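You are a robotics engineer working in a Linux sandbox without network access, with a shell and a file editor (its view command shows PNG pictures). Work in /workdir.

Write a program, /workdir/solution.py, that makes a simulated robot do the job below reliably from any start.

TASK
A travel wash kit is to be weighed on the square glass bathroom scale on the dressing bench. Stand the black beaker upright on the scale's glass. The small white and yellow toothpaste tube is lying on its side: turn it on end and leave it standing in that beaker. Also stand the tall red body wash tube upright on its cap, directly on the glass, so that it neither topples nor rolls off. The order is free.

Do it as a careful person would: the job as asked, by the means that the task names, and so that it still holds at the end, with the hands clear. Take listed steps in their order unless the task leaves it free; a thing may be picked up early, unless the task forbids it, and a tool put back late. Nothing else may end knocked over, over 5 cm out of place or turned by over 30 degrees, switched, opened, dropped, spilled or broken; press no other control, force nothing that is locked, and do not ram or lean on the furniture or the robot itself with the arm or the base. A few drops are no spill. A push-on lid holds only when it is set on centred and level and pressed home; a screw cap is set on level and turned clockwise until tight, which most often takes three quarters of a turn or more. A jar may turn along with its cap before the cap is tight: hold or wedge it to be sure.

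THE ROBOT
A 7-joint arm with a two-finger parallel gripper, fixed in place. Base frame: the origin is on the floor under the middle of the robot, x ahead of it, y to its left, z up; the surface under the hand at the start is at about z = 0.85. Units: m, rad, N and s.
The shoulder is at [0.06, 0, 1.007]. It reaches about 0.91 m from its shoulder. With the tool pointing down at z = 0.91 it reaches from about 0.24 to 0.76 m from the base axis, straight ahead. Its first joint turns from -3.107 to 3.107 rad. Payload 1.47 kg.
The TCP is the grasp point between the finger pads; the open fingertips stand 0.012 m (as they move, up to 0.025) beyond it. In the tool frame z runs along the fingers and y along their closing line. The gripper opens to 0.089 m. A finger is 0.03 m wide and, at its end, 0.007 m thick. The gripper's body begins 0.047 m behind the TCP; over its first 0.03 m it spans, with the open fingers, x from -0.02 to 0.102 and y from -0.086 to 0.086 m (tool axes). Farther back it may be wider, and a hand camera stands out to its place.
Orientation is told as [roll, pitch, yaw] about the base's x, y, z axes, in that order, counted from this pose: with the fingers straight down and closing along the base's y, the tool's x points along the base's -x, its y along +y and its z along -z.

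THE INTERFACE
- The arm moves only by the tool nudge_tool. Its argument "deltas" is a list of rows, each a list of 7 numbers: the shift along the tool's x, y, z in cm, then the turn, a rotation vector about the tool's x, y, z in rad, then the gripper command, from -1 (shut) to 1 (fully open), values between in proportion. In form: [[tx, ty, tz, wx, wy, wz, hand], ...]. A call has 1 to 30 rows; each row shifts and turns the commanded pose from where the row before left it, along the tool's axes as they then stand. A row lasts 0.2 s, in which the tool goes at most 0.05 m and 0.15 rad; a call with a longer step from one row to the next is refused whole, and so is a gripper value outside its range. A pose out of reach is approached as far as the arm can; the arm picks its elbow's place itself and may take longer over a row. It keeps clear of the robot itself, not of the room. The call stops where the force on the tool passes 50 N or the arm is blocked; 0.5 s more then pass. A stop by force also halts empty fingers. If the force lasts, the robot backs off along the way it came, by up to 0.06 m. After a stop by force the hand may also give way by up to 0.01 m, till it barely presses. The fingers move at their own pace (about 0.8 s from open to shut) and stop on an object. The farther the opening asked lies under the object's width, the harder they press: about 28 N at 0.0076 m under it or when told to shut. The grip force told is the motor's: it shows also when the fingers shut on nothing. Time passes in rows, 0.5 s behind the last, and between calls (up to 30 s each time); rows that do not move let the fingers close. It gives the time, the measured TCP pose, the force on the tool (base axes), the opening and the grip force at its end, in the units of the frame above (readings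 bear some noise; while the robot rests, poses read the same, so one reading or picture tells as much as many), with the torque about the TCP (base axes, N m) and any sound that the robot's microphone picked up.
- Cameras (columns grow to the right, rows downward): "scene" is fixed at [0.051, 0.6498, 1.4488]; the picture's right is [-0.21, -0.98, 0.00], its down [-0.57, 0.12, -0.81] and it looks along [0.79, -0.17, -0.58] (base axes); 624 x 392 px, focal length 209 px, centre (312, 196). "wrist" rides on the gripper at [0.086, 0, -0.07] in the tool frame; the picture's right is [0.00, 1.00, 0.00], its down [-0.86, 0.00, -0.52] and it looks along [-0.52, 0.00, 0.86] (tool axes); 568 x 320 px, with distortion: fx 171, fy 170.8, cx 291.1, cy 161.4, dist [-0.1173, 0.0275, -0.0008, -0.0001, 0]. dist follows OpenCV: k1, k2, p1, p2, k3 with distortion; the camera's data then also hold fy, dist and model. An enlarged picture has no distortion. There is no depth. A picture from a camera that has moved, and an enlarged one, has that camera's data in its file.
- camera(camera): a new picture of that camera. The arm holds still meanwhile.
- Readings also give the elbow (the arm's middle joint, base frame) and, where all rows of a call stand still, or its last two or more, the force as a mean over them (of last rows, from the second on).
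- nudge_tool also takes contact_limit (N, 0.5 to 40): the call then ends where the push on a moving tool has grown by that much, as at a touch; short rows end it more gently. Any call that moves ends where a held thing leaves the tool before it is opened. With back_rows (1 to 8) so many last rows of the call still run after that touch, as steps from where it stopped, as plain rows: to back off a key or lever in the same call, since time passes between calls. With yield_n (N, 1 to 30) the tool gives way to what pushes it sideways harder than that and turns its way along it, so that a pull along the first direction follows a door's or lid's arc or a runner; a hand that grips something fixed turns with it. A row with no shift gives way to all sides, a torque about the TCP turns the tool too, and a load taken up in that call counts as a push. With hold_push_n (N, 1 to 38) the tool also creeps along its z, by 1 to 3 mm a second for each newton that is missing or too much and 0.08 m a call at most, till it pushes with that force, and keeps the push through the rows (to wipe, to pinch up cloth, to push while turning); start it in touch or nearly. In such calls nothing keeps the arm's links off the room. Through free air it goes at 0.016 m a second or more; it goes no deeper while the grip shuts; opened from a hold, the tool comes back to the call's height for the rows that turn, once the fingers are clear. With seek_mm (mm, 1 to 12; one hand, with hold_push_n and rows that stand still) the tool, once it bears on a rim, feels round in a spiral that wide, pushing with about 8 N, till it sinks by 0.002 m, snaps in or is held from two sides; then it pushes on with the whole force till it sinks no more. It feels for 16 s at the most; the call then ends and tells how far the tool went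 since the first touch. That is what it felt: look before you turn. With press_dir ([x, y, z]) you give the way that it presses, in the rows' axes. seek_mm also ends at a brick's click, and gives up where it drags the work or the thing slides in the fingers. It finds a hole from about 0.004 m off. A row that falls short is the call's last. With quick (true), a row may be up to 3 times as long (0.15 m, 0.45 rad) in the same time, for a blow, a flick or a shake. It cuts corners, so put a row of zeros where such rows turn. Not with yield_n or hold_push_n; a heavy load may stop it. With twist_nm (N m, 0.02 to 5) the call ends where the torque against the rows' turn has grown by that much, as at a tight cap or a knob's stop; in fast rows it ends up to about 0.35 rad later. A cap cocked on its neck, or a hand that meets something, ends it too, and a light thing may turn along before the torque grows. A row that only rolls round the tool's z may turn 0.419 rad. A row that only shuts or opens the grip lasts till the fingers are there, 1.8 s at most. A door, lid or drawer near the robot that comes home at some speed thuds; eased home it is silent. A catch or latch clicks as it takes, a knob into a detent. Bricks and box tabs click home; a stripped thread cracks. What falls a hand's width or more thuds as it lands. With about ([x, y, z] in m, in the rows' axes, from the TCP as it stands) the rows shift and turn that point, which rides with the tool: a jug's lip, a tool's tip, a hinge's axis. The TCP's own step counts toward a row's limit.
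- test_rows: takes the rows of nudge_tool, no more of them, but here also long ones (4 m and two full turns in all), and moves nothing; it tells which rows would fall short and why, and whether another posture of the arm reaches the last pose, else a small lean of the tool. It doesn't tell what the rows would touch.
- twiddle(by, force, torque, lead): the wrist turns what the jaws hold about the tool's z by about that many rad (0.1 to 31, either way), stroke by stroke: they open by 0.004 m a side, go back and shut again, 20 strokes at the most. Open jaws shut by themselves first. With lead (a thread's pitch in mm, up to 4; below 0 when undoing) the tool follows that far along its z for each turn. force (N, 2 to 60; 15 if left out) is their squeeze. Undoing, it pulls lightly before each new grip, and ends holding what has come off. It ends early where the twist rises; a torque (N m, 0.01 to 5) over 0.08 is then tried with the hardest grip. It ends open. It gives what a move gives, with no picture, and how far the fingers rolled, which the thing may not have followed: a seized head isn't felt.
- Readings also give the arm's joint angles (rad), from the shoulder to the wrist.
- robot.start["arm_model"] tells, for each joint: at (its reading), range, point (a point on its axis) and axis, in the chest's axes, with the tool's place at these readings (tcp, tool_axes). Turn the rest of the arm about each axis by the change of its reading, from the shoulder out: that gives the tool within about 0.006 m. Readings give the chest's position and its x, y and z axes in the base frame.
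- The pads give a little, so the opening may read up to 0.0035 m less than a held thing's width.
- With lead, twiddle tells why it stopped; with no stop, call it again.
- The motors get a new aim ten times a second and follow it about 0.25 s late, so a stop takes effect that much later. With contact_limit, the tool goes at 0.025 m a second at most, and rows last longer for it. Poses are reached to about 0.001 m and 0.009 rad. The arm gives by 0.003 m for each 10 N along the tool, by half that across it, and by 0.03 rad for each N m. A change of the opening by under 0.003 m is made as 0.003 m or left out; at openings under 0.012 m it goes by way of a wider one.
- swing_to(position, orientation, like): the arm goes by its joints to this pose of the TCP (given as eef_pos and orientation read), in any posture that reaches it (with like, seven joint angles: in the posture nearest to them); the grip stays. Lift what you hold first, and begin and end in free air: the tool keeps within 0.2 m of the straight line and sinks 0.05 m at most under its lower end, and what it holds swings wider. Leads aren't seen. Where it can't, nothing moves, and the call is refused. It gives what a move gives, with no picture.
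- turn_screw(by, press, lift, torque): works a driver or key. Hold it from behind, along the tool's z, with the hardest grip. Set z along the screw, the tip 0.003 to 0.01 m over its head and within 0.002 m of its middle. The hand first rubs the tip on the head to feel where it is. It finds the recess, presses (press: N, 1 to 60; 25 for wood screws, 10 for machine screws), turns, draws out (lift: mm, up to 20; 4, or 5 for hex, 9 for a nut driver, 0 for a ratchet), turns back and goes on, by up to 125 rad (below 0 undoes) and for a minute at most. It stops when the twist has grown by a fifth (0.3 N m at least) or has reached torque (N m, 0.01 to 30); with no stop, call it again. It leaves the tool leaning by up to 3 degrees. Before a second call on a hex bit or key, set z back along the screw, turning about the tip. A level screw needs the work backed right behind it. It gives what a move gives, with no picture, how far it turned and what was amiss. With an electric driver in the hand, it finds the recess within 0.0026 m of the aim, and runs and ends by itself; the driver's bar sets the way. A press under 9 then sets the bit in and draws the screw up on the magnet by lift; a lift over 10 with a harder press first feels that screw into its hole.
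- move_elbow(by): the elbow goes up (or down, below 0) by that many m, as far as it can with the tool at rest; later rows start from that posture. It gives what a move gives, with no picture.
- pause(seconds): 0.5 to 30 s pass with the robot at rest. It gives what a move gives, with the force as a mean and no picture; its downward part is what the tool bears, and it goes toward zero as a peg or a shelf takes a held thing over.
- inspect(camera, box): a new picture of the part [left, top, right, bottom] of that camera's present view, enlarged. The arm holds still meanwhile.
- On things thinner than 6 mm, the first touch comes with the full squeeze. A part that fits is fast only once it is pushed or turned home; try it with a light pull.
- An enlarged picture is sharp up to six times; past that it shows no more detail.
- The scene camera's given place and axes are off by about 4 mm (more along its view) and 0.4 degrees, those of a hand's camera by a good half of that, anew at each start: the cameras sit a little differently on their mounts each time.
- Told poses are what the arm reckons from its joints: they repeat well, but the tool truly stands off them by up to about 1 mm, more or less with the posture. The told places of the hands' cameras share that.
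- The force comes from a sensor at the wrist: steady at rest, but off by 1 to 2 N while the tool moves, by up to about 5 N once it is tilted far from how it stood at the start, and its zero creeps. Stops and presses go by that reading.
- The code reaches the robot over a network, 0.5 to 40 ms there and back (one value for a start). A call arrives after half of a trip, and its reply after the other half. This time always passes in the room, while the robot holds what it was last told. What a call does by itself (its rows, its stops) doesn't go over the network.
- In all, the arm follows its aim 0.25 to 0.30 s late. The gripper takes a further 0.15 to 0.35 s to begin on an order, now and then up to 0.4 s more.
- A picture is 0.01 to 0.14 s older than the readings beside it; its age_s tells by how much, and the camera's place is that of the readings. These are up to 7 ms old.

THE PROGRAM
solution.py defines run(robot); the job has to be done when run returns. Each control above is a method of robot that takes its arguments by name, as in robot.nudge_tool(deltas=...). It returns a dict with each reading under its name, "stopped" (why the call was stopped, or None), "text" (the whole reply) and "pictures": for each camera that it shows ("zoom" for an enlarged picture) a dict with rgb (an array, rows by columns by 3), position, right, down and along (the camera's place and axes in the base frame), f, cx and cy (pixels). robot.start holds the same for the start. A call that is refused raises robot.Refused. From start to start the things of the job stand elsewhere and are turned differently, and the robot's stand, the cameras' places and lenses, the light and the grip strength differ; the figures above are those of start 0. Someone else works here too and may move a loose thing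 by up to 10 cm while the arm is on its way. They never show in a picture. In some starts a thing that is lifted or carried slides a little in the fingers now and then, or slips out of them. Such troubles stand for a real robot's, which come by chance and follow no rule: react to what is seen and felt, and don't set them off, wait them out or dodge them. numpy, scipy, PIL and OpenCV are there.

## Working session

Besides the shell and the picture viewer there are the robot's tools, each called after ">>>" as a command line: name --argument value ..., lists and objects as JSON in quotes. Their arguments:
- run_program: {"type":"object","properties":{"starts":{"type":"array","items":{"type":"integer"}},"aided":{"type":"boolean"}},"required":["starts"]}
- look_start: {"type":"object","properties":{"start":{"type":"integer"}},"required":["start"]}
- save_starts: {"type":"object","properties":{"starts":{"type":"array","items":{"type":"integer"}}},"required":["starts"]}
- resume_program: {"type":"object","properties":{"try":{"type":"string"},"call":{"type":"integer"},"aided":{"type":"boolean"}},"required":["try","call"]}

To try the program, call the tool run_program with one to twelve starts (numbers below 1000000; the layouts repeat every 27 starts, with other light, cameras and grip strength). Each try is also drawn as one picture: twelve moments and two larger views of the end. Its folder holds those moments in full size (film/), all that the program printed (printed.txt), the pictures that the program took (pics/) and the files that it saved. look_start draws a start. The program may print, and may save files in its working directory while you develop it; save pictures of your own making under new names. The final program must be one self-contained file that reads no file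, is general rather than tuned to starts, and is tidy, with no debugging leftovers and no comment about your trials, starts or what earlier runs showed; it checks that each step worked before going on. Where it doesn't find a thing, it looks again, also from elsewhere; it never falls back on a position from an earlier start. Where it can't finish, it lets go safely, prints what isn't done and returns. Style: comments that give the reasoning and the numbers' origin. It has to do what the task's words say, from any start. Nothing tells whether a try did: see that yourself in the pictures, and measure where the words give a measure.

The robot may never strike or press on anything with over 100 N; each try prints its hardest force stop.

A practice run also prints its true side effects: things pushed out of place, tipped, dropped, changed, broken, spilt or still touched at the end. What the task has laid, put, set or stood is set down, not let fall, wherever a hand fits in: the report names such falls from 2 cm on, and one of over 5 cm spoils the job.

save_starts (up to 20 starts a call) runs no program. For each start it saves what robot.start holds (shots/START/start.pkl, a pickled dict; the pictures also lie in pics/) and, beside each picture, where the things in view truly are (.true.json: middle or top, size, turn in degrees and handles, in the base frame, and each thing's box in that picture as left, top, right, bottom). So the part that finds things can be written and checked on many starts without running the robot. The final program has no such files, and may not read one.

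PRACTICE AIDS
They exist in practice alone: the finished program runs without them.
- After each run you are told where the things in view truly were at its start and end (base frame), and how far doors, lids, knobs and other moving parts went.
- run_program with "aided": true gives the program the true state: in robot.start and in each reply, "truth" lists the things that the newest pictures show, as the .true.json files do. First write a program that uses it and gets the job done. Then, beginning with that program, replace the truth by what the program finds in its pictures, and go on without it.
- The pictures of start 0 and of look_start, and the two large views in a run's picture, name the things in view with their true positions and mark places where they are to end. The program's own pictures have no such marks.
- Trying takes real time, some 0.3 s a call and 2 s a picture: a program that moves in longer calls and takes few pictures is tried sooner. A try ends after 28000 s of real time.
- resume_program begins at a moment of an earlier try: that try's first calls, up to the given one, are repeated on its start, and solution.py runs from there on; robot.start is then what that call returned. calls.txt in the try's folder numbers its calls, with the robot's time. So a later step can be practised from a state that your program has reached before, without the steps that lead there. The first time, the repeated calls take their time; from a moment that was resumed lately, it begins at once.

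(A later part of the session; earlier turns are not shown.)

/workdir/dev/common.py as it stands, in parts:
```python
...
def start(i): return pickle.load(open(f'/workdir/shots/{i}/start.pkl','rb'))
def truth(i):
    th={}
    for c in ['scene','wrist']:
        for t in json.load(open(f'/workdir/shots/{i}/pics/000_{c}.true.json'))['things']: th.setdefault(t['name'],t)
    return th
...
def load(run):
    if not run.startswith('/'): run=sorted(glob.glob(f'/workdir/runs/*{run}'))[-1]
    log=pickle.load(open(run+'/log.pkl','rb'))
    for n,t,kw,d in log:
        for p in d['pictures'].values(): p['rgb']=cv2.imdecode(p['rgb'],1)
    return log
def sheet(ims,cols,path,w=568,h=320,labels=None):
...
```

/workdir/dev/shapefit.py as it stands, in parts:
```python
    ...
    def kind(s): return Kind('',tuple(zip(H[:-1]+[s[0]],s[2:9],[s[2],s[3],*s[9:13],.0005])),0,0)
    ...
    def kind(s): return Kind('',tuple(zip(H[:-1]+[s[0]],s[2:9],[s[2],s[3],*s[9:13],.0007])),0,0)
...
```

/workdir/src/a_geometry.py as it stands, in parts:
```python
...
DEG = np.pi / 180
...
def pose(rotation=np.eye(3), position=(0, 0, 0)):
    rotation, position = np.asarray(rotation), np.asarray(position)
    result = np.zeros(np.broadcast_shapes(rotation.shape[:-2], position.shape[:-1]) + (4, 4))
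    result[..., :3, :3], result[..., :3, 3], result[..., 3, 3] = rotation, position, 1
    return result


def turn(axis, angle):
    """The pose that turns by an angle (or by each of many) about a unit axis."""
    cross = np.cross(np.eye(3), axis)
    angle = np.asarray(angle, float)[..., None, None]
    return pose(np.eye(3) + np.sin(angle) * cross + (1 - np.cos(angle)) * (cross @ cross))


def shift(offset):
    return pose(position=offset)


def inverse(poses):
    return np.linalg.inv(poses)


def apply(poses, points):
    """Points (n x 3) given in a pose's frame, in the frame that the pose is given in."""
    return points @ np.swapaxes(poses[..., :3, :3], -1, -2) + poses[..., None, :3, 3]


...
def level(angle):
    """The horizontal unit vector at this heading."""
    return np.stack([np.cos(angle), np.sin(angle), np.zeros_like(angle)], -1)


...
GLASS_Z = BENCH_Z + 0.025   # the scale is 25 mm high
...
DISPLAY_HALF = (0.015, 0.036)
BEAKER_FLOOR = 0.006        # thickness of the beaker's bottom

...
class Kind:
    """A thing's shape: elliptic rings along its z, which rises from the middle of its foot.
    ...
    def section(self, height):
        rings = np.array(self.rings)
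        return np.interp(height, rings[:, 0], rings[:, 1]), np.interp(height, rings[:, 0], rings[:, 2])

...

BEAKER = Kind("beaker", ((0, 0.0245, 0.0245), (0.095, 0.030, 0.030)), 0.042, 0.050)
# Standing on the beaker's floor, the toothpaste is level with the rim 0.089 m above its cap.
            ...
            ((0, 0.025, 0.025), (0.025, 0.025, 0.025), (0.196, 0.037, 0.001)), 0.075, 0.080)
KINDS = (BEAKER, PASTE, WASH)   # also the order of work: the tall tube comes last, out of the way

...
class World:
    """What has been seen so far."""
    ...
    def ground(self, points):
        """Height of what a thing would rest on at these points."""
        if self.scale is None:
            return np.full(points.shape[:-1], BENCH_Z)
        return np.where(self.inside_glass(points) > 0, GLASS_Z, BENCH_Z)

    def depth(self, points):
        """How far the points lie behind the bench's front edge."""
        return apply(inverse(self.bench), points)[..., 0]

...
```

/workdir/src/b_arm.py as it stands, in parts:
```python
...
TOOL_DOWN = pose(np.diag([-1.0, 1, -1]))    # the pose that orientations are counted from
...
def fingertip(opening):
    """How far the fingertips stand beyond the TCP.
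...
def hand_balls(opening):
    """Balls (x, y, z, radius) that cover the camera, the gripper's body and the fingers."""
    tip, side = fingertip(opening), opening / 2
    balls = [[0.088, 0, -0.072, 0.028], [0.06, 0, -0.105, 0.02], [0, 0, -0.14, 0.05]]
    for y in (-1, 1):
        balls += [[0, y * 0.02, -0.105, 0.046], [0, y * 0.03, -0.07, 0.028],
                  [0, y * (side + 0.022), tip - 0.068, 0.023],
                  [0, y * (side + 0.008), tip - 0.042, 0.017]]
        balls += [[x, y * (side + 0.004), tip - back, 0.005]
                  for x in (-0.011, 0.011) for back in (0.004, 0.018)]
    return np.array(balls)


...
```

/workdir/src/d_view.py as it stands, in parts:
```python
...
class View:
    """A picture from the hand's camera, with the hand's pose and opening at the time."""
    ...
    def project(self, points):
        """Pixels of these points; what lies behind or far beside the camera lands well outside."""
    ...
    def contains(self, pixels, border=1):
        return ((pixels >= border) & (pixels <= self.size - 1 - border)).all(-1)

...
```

View /workdir/v/a.png

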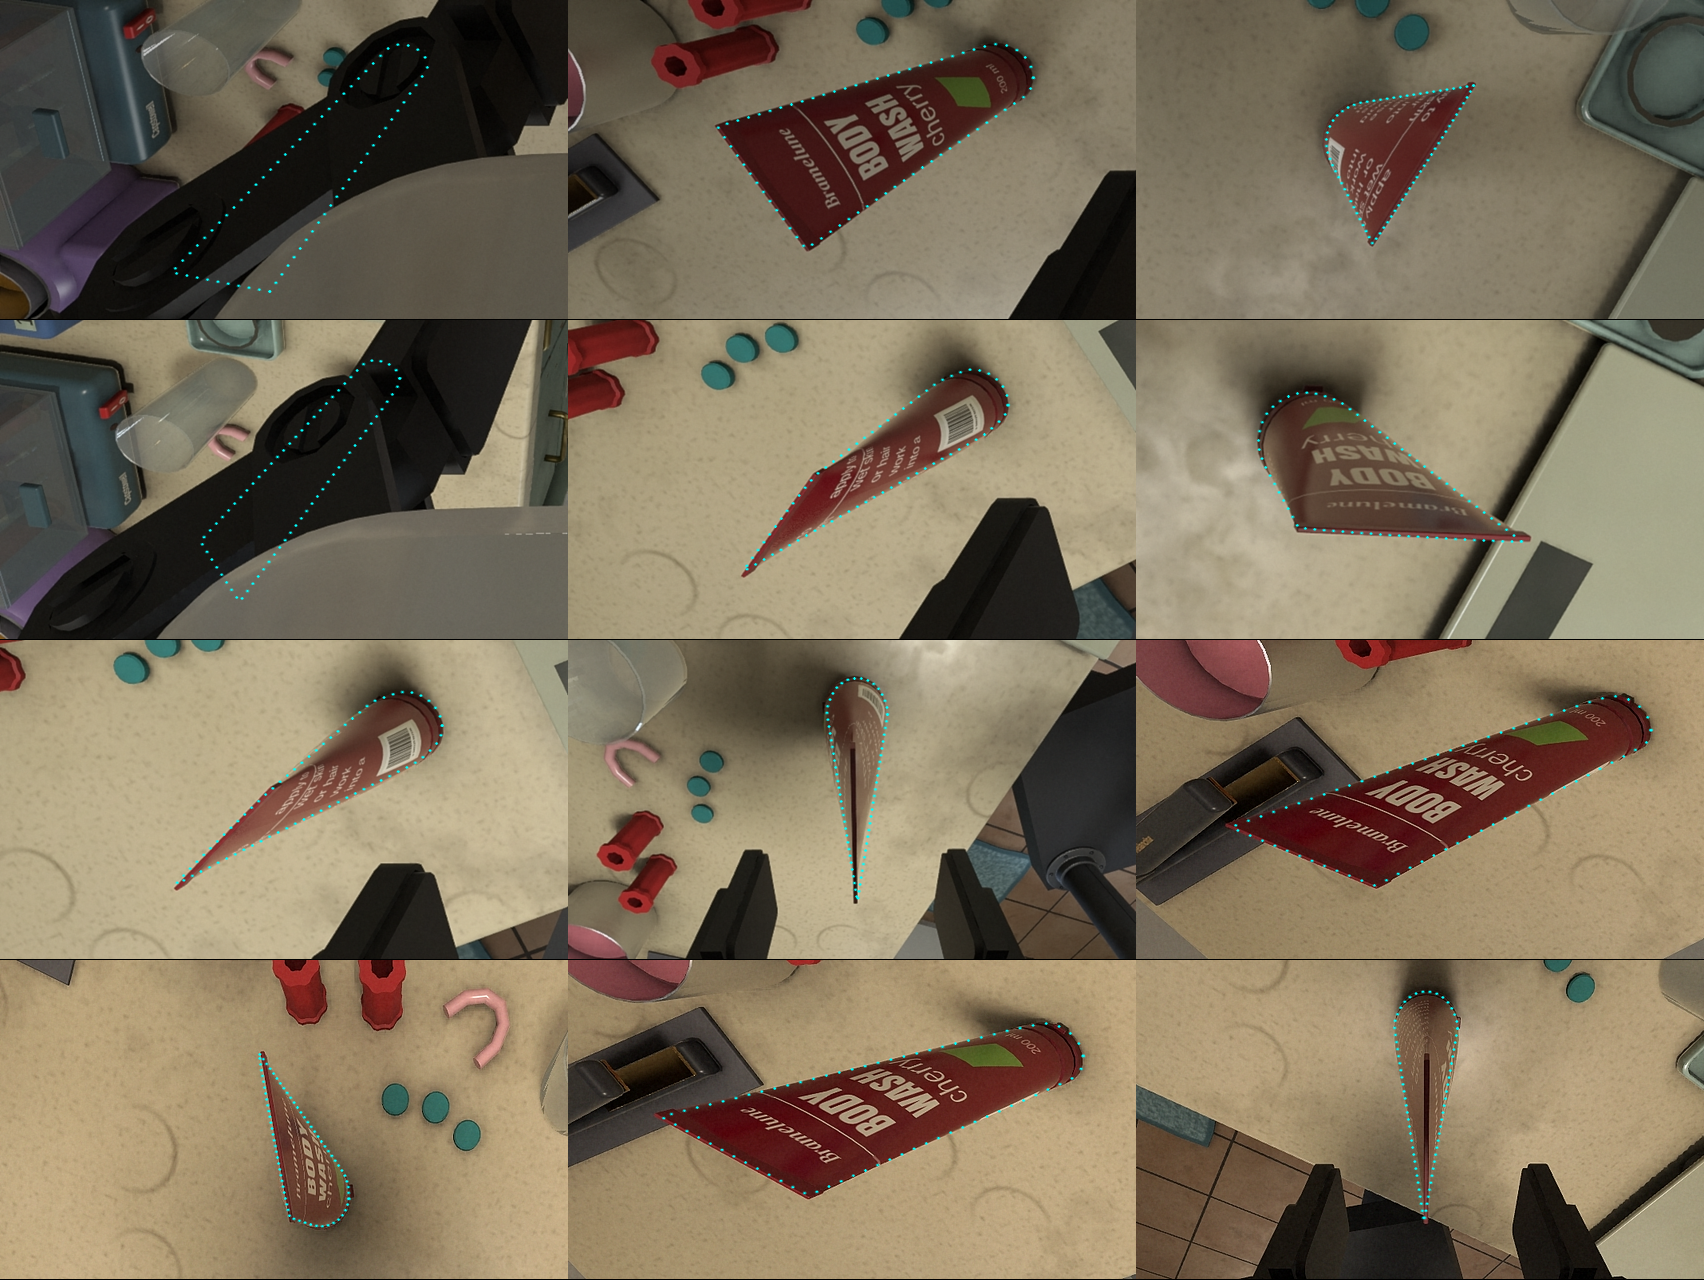

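```bash
cd /workdir && python - <<'E'
import re
p='src/a_geometry.py';s=open(p).read()
a=s.index('BEAKER = Kind(');b=s.index('KINDS = (')
s=s[:a]+'''BEAKER = Kind("beaker", ((0, 0.0243, 0.0243), (0.095, 0.030, 0.030)), 0.042, 0.050)
# Standing on the beaker's floor, the toothpaste is level with the rim 0.090 m above its cap.
PASTE = Kind("toothpaste tube",
             ((0, 0.013, 0.013), (0.022, 0.0135, 0.0135), (0.134, 0.020, 0.0015)), 0.052, 0.092)
WASH = Kind("body wash tube",
            ((0, 0.0248, 0.0248), (0.025, 0.0255, 0.0255), (0.203, 0.0373, 0.001)), 0.078, 0.080)
'''+s[b:]
s=s.replace('BEAKER_FLOOR = 0.006','BEAKER_FLOOR = 0.005')
s=s.replace('''    def depth(self, points):''','''    def standing(self, spots, yaws):
        """Poses of things that stand at these spots (n x 2 or more) with these headings."""
        feet = np.column_stack([spots[:, :2], np.zeros(len(spots))])
        return shift(feet + self.ground(feet)[:, None] * Z) @ turn(Z, yaws)

    def lying(self, kind, spots, yaws):
        """Poses of a thing that lies with its middle over these spots and its y up.

        Its top end has these headings, and it slopes so that its centre of mass is lowest: a tube
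        rests on its cap and its crimp, or across the scale's edge.
        """
        along = np.linspace(-0.5, 0.5, 21) * kind.length
        middles = np.column_stack([spots[:, :2], np.zeros(len(spots))])
        least = (self.ground(middles[:, None] + along[:, None] * level(yaws)[:, None])
                 + kind.section(along + kind.length / 2)[1])
        slopes = np.linspace(-0.4, 0.4, 81)
        heights = (least[:, None] - slopes[:, None] * along).max(-1)
        best = np.argmin(heights + slopes * (kind.balance - kind.length / 2), 1)
        middles[:, 2] = heights[np.arange(len(spots)), best]
        return (shift(middles) @ turn(Z, yaws) @ turn(Y, -np.arctan(slopes[best]))
                @ pose(np.column_stack([Y, Z, X]), -kind.length / 2 * X))

    def depth(self, points):''')
open(p,'w').write(s)

p='src/b_arm.py';s=open(p).read()
s=s.replace("tip - back, 0.005]","tip - back, 0.004]")
open(p,'w').write(s)
E
cd dev && cat > t5.py <<'E'
from common import *
exec(''.join(open(f'/workdir/src/{n}.py').read() for n in ['a_geometry','b_arm','c_plan','d_view']))
def hand_parts(opening):
    tip,side=fingertip(opening),opening/2
    def slab(x,y0,y1,z): return [[a,b,z] for a in(-x,x) for b in(y0,y1)]
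    parts=[]
    for f in (slab(.016,side-.001,side+.009,tip+.001)+slab(.016,side-.001,side+.018,tip-.04),
              slab(.018,side-.001,side+.030,tip-.04)+slab(.019,side-.001,side+.037,tip-.07),
              slab(.019,side-.001,side+.037,tip-.07)+slab(.019,.005,.06,-.095)):
        parts+=[np.array(f),np.array(f)*(1,-1,1)]
    parts.append(np.array(slab(.04,-.035,.035,-.062)+slab(.04,-.06,.06,-.085)))
    return parts
ims=[]
for r,idx in (('start37',[19,23,43,50,75,79,96,103,106]),):
    log=load(r)
    for i,(n,t,kw,d) in enumerate(log):
        if 'eef_pos' in d: rd=d
        if i in idx:
            tool=pose(Rot.from_euler('xyz',rd['orientation']).as_matrix(),rd['eef_pos'])@TOOL_DOWN
            v=View(list(d['pictures'].values())[0],tool,rd['opening']);im=(255*(v.rgb/255)**.55).astype('u1')
            for P in hand_parts(v.opening):
                dense=(P[:,None,None]*np.linspace(0,1,5)[:,None]+P[None,:,None]*np.linspace(1,0,5)[:,None]).reshape(-1,3)
                h=cv2.convexHull(np.clip(v.project(apply(tool,dense)),-3000,3000).astype('i4'))
                cv2.polylines(im,[h],True,(0,255,255),1)
            ims.append(im)
sheet(ims,3,'/workdir/v/a.png')
E
python t5.py
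```

```text
(no output)
```

View /workdir/v/a.png

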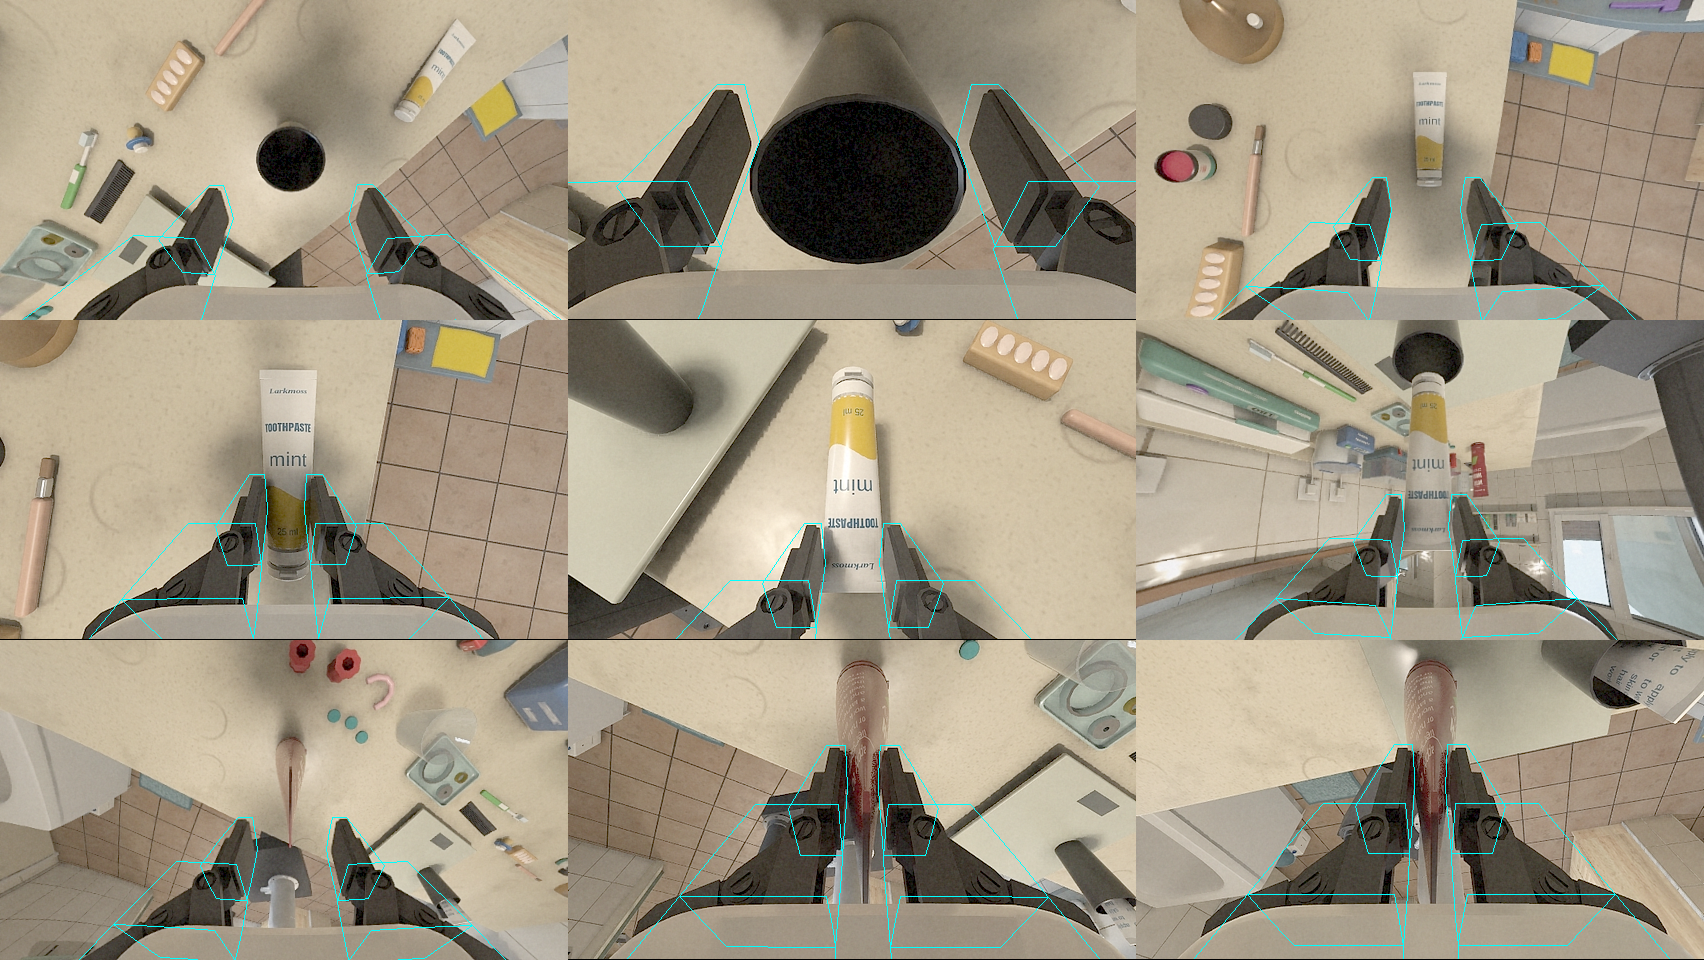

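```bash
cd /workdir/dev && cat > data.py <<'E'
from common import *
import sys,os
_a=sys.argv;sys.argv=_a[:1]
exec(''.join(open(f'/workdir/src/{n}.py').read() for n in ['a_geometry','b_arm','c_plan','d_view','e_vision'] if os.path.exists(f'/workdir/src/{n}.py')))
sys.argv=_a
np.set_printoptions(precision=3,suppress=True,linewidth=170)
EDGE=pickle.load(open('/workdir/dev/edges.pkl','rb'))
def bench_of(i): return turn(Z,{6:0,12:0,24:0,26:0,19:90}.get(i%27,45)*DEG)@shift([EDGE[i%27],0,.85])
def scale_of(t): return shift([*t['centre'][:2],GLASS_Z])@turn(Z,t['yaw']*DEG-np.pi/2)
def true_pose(kind,t,w=None):
    """resting poses only, else None"""
    c=np.array(t['centre']);y=t['yaw']*DEG
    if kind is PASTE:
        if t['tilt']<4 or t['tilt']>160:
            c=c+[0,0,-.005 if t['tilt']<4 else .005]
            return shift(c)@turn(Z,y+np.pi)@turn(Y,6*DEG)@pose(np.column_stack([Y,Z,X]),-kind.length/2*X)
        if 85<t['tilt']<100: return shift(c-kind.length/2*Z)@turn(Z,y+np.pi/2)
        return None
    if t['tilt']>5: return None
    return shift(c-kind.length/2*Z)@turn(Z,y)
def views(run):
    log=load(run);T={}
    for i,(n,t,kw,d) in enumerate(log):
        if 'eef_pos' in d: rd=d
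        T=dict(T);T.update(d['truth'])
        if n in('camera','inspect'):
            tool=pose(Rot.from_euler('xyz',rd['orientation']).as_matrix(),rd['eef_pos'])@TOOL_DOWN
            v=View(list(d['pictures'].values())[0],tool,rd['opening']);v.truth=T;v.seen_truth=d['truth'];v.tag=t;v.i=i;v.zoom=n=='inspect'
            yield v
def start_view(i):
    s=start(i);tool=pose(Rot.from_euler('xyz',s['orientation']).as_matrix(),s['eef_pos'])@TOOL_DOWN
    v=View(s['pictures']['wrist'],tool,s['opening']);v.truth=truth(i);v.tag='start';v.i=0;v.zoom=False;return v
def world_of(i,T):
    w=World(bench_of(i),scale_of(T['bathroom scale']))
    for k in KINDS:
        if k.name in T:
            p=true_pose(k,T[k.name])
            if p is not None: w.things[k]=p
    return w
E
python - <<'E'
import sys,pickle
sys.path.insert(0,'.')
import plan_test as P
pickle.dump({k:float(v) for k,v in P.EDGE.items()},open('edges.pkl','wb'))
E
cat > t6.py <<'E'
from data import *
from collections import defaultdict
S=defaultdict(list)
def feat(v,pts):
    px=v.project(pts);ok=v.contains(px,3)
    if not v.zoom: ok&=px[:,1]<(185 if v.tag!='scene' else 999)
    px=px[ok].astype(int);l=np.log(cv2.GaussianBlur(v.rgb.astype('f4'),(0,0),.8)+10)[px[:,1],px[:,0]]
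    return np.column_stack([l.mean(1),l[:,0]-l[:,1],l[:,1]-l[:,2]])
def go(i,vs):
    ref=None
    for v in vs:
        if 'bathroom scale' not in v.truth: continue
        w=world_of(i,v.truth);l0=(inverse(w.bench)@w.scale)[1,3]
        if not v.zoom and v.tag in('survey','start','scene'):
            b=feat(v,apply(w.bench,np.array([[d,l0+l,0] for d in np.arange(.03,.27,.02) for l in np.arange(-.55,.55,.02) if abs(l)>.16])))
            if len(b)<60: continue
            ref=np.median(b,0);S['ref'].append(ref[None]);S['bench'].append(b-ref)
            if v.tag=='survey': print(i,v.i,ref)
            g=np.array([[x,y,0] for x in np.linspace(-.12,.06,8) for y in np.linspace(-.12,.12,8)])
            S['glass'].append(feat(v,apply(w.scale,g))-ref)
            S['display'].append(feat(v,apply(w.scale,np.array([[.099,y,0] for y in(-.02,0,.02)])))-ref)
        if ref is None or not(v.tag.startswith(('survey','track','start','scene'))): continue
        for k,p in w.things.items():
            if v.zoom and k.name not in v.tag: continue
            z='z' if v.zoom else 'f'
            ax=lambda hs:apply(p,np.array([[0,0,h] for h in hs]))
            if k is BEAKER: S['mouth'+z].append(feat(v,apply(p,np.array([[x,y,.095] for x in(-.012,.012) for y in(-.012,.012)])))-ref);S['bwall'+z].append(feat(v,ax([.01,.03]))-ref)
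            if k is WASH: S['wash'+z+v.tag[:5]].append(feat(v,ax(np.linspace(.01,.19,12)))-ref)
            if k is PASTE and p[2,2]<.5:
                S['yellow'+z].append(feat(v,ax([.03,.04,.05])+.008*Z)-ref);S['white'+z].append(feat(v,ax(np.linspace(.075,.125,6))+.003*Z)-ref)
for i in(28,31,37,51): go(i,views(f'start{i}'))
for i in range(27):
    go(i,[start_view(i)])
    v=View(start(i)['pictures']['scene'],None,0);v.truth=truth(i);v.tag='scene';v.zoom=False;v.i=0;go(i,[v])
for k,x in S.items():
    x=np.vstack(x);q=np.percentile(x,[3,15,50,85,97],axis=0).T
    print('%-11s%5d'%(k,len(x)),*[np.round(r,2) for r in q])
E
python t6.py
```

```text
28 4 [4.546 0.079 0.211]
28 10 [4.545 0.077 0.207]
28 16 [4.844 0.066 0.168]
28 39 [4.604 0.076 0.208]
28 58 [4.603 0.076 0.208]
28 74 [4.768 0.076 0.208]
28 90 [4.693 0.076 0.208]
28 106 [4.628 0.077 0.208]
28 122 [4.704 0.077 0.207]
28 138 [4.631 0.078 0.208]
28 154 [4.718 0.077 0.208]
28 170 [4.646 0.078 0.208]
28 186 [4.645 0.077 0.209]
28 202 [4.605 0.077 0.209]
28 218 [4.656 0.078 0.207]
28 234 [4.605 0.077 0.208]
31 4 [4.987 0.069 0.21 ]
31 10 [5.046 0.07  0.212]
31 16 [5.132 0.068 0.198]
31 39 [5.133 0.069 0.207]
31 66 [5.107 0.069 0.207]
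31 93 [5.056 0.069 0.208]
31 117 [5.117 0.069 0.207]
37 3 [5.005 0.12  0.252]
37 7 [4.959 0.122 0.25 ]
37 13 [4.956 0.121 0.239]
37 36 [5.114 0.122 0.247]
37 62 [5.088 0.122 0.248]
37 89 [5.063 0.121 0.247]
37 115 [5.048 0.121 0.248]
51 3 [5.137 0.069 0.2  ]
51 9 [5.246 0.065 0.173]
51 15 [5.319 0.07  0.183]
51 37 [5.135 0.071 0.204]
51 63 [5.058 0.07  0.205]
51 80 [5.266 0.07  0.205]
51 102 [5.202 0.071 0.203]
51 130 [5.141 0.071 0.203]
51 155 [5.183 0.07  0.204]
ref           93 [4.6  4.76 5.06 5.18 5.32] [0.05 0.07 0.08 0.13 0.16] [0.16 0.2  0.22 0.25 0.27]
bench      30278 [-1.   -0.18  0.    0.11  0.25] [-0.04 -0.01  0.    0.01  0.27] [-0.11 -0.03  0.    0.02  0.04]
glass       5227 [-0.78 -0.26 -0.02  0.11  0.42] [-0.09 -0.08 -0.07 -0.06 -0.05] [-0.15 -0.06 -0.04 -0.03 -0.01]
display      238 [-1.17 -0.99 -0.8  -0.44 -0.33] [-0.1  -0.09 -0.08 -0.06 -0.05] [-0.14 -0.13 -0.08 -0.05 -0.03]
mouthf       296 [-2.66 -2.42 -2.03 -1.3  -0.77] [-0.12 -0.08 -0.04 -0.01  0.04] [-0.24 -0.19 -0.14 -0.05  0.01]
bwallf       156 [-2.   -1.51 -1.29 -1.1  -0.94] [-0.07 -0.05 -0.02  0.    0.03] [-0.16 -0.15 -0.05 -0.01  0.02]
yellowf      256 [-0.75 -0.4  -0.19  0.1   0.3 ] [-0.05  0.    0.1   0.14  0.16] [-0.1   0.02  0.45  0.7   0.81]
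whitef       510 [-0.32  0.05  0.2   0.35  0.38] [-0.1  -0.07 -0.05 -0.04 -0.  ] [-0.17 -0.14 -0.13 -0.1  -0.01]
washfsurve   293 [-1.04 -0.87 -0.69 -0.39 -0.08] [-0.24  0.11  0.34  0.61  0.72] [-0.15 -0.11 -0.08  0.2   0.52]
mouthz       180 [-2.76 -2.5  -2.13 -1.52 -1.05] [-0.14 -0.09 -0.05 -0.02  0.01] [-0.24 -0.2  -0.15 -0.06 -0.01]
bwallz        84 [-2.41 -1.77 -1.3  -1.06 -0.55] [-0.07 -0.05 -0.03  0.    0.04] [-0.17 -0.15 -0.13 -0.03  0.05]
yellowz      162 [-1.11 -0.63 -0.28 -0.04  0.36] [-0.05 -0.01  0.14  0.15  0.17] [-0.13 -0.05  0.8   0.87  0.95]
whitez       323 [-0.4   0.01  0.23  0.36  0.46] [-0.13 -0.07 -0.05 -0.04 -0.03] [-0.2  -0.15 -0.13 -0.12 -0.09]
washzsurve   456 [-1.6  -1.4  -0.83 -0.37 -0.03] [-0.25 -0.01  0.22  0.72  0.94] [-0.23 -0.13 -0.07 -0.01  0.54]
washftrack    72 [-1.52 -1.09 -0.78 -0.5  -0.18] [-0.04  0.18  0.29  0.6   0.81] [-0.22 -0.16 -0.06  0.04  0.13]
washztrack    36 [-1.74 -1.57 -0.69 -0.45 -0.37] [0.13 0.16 0.2  0.59 0.65] [-0.19 -0.18 -0.04 -0.    0.02]
washfstart   174 [-1.1  -0.96 -0.78 -0.27 -0.02] [-0.02  0.16  0.47  0.72  1.01] [-0.23 -0.13 -0.08 -0.04  0.05]
washfscene   324 [-1.17 -1.05 -0.79 -0.36 -0.06] [0.   0.2  0.4  0.68 0.84] [-0.22 -0.14 -0.06 -0.01  0.03]
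```

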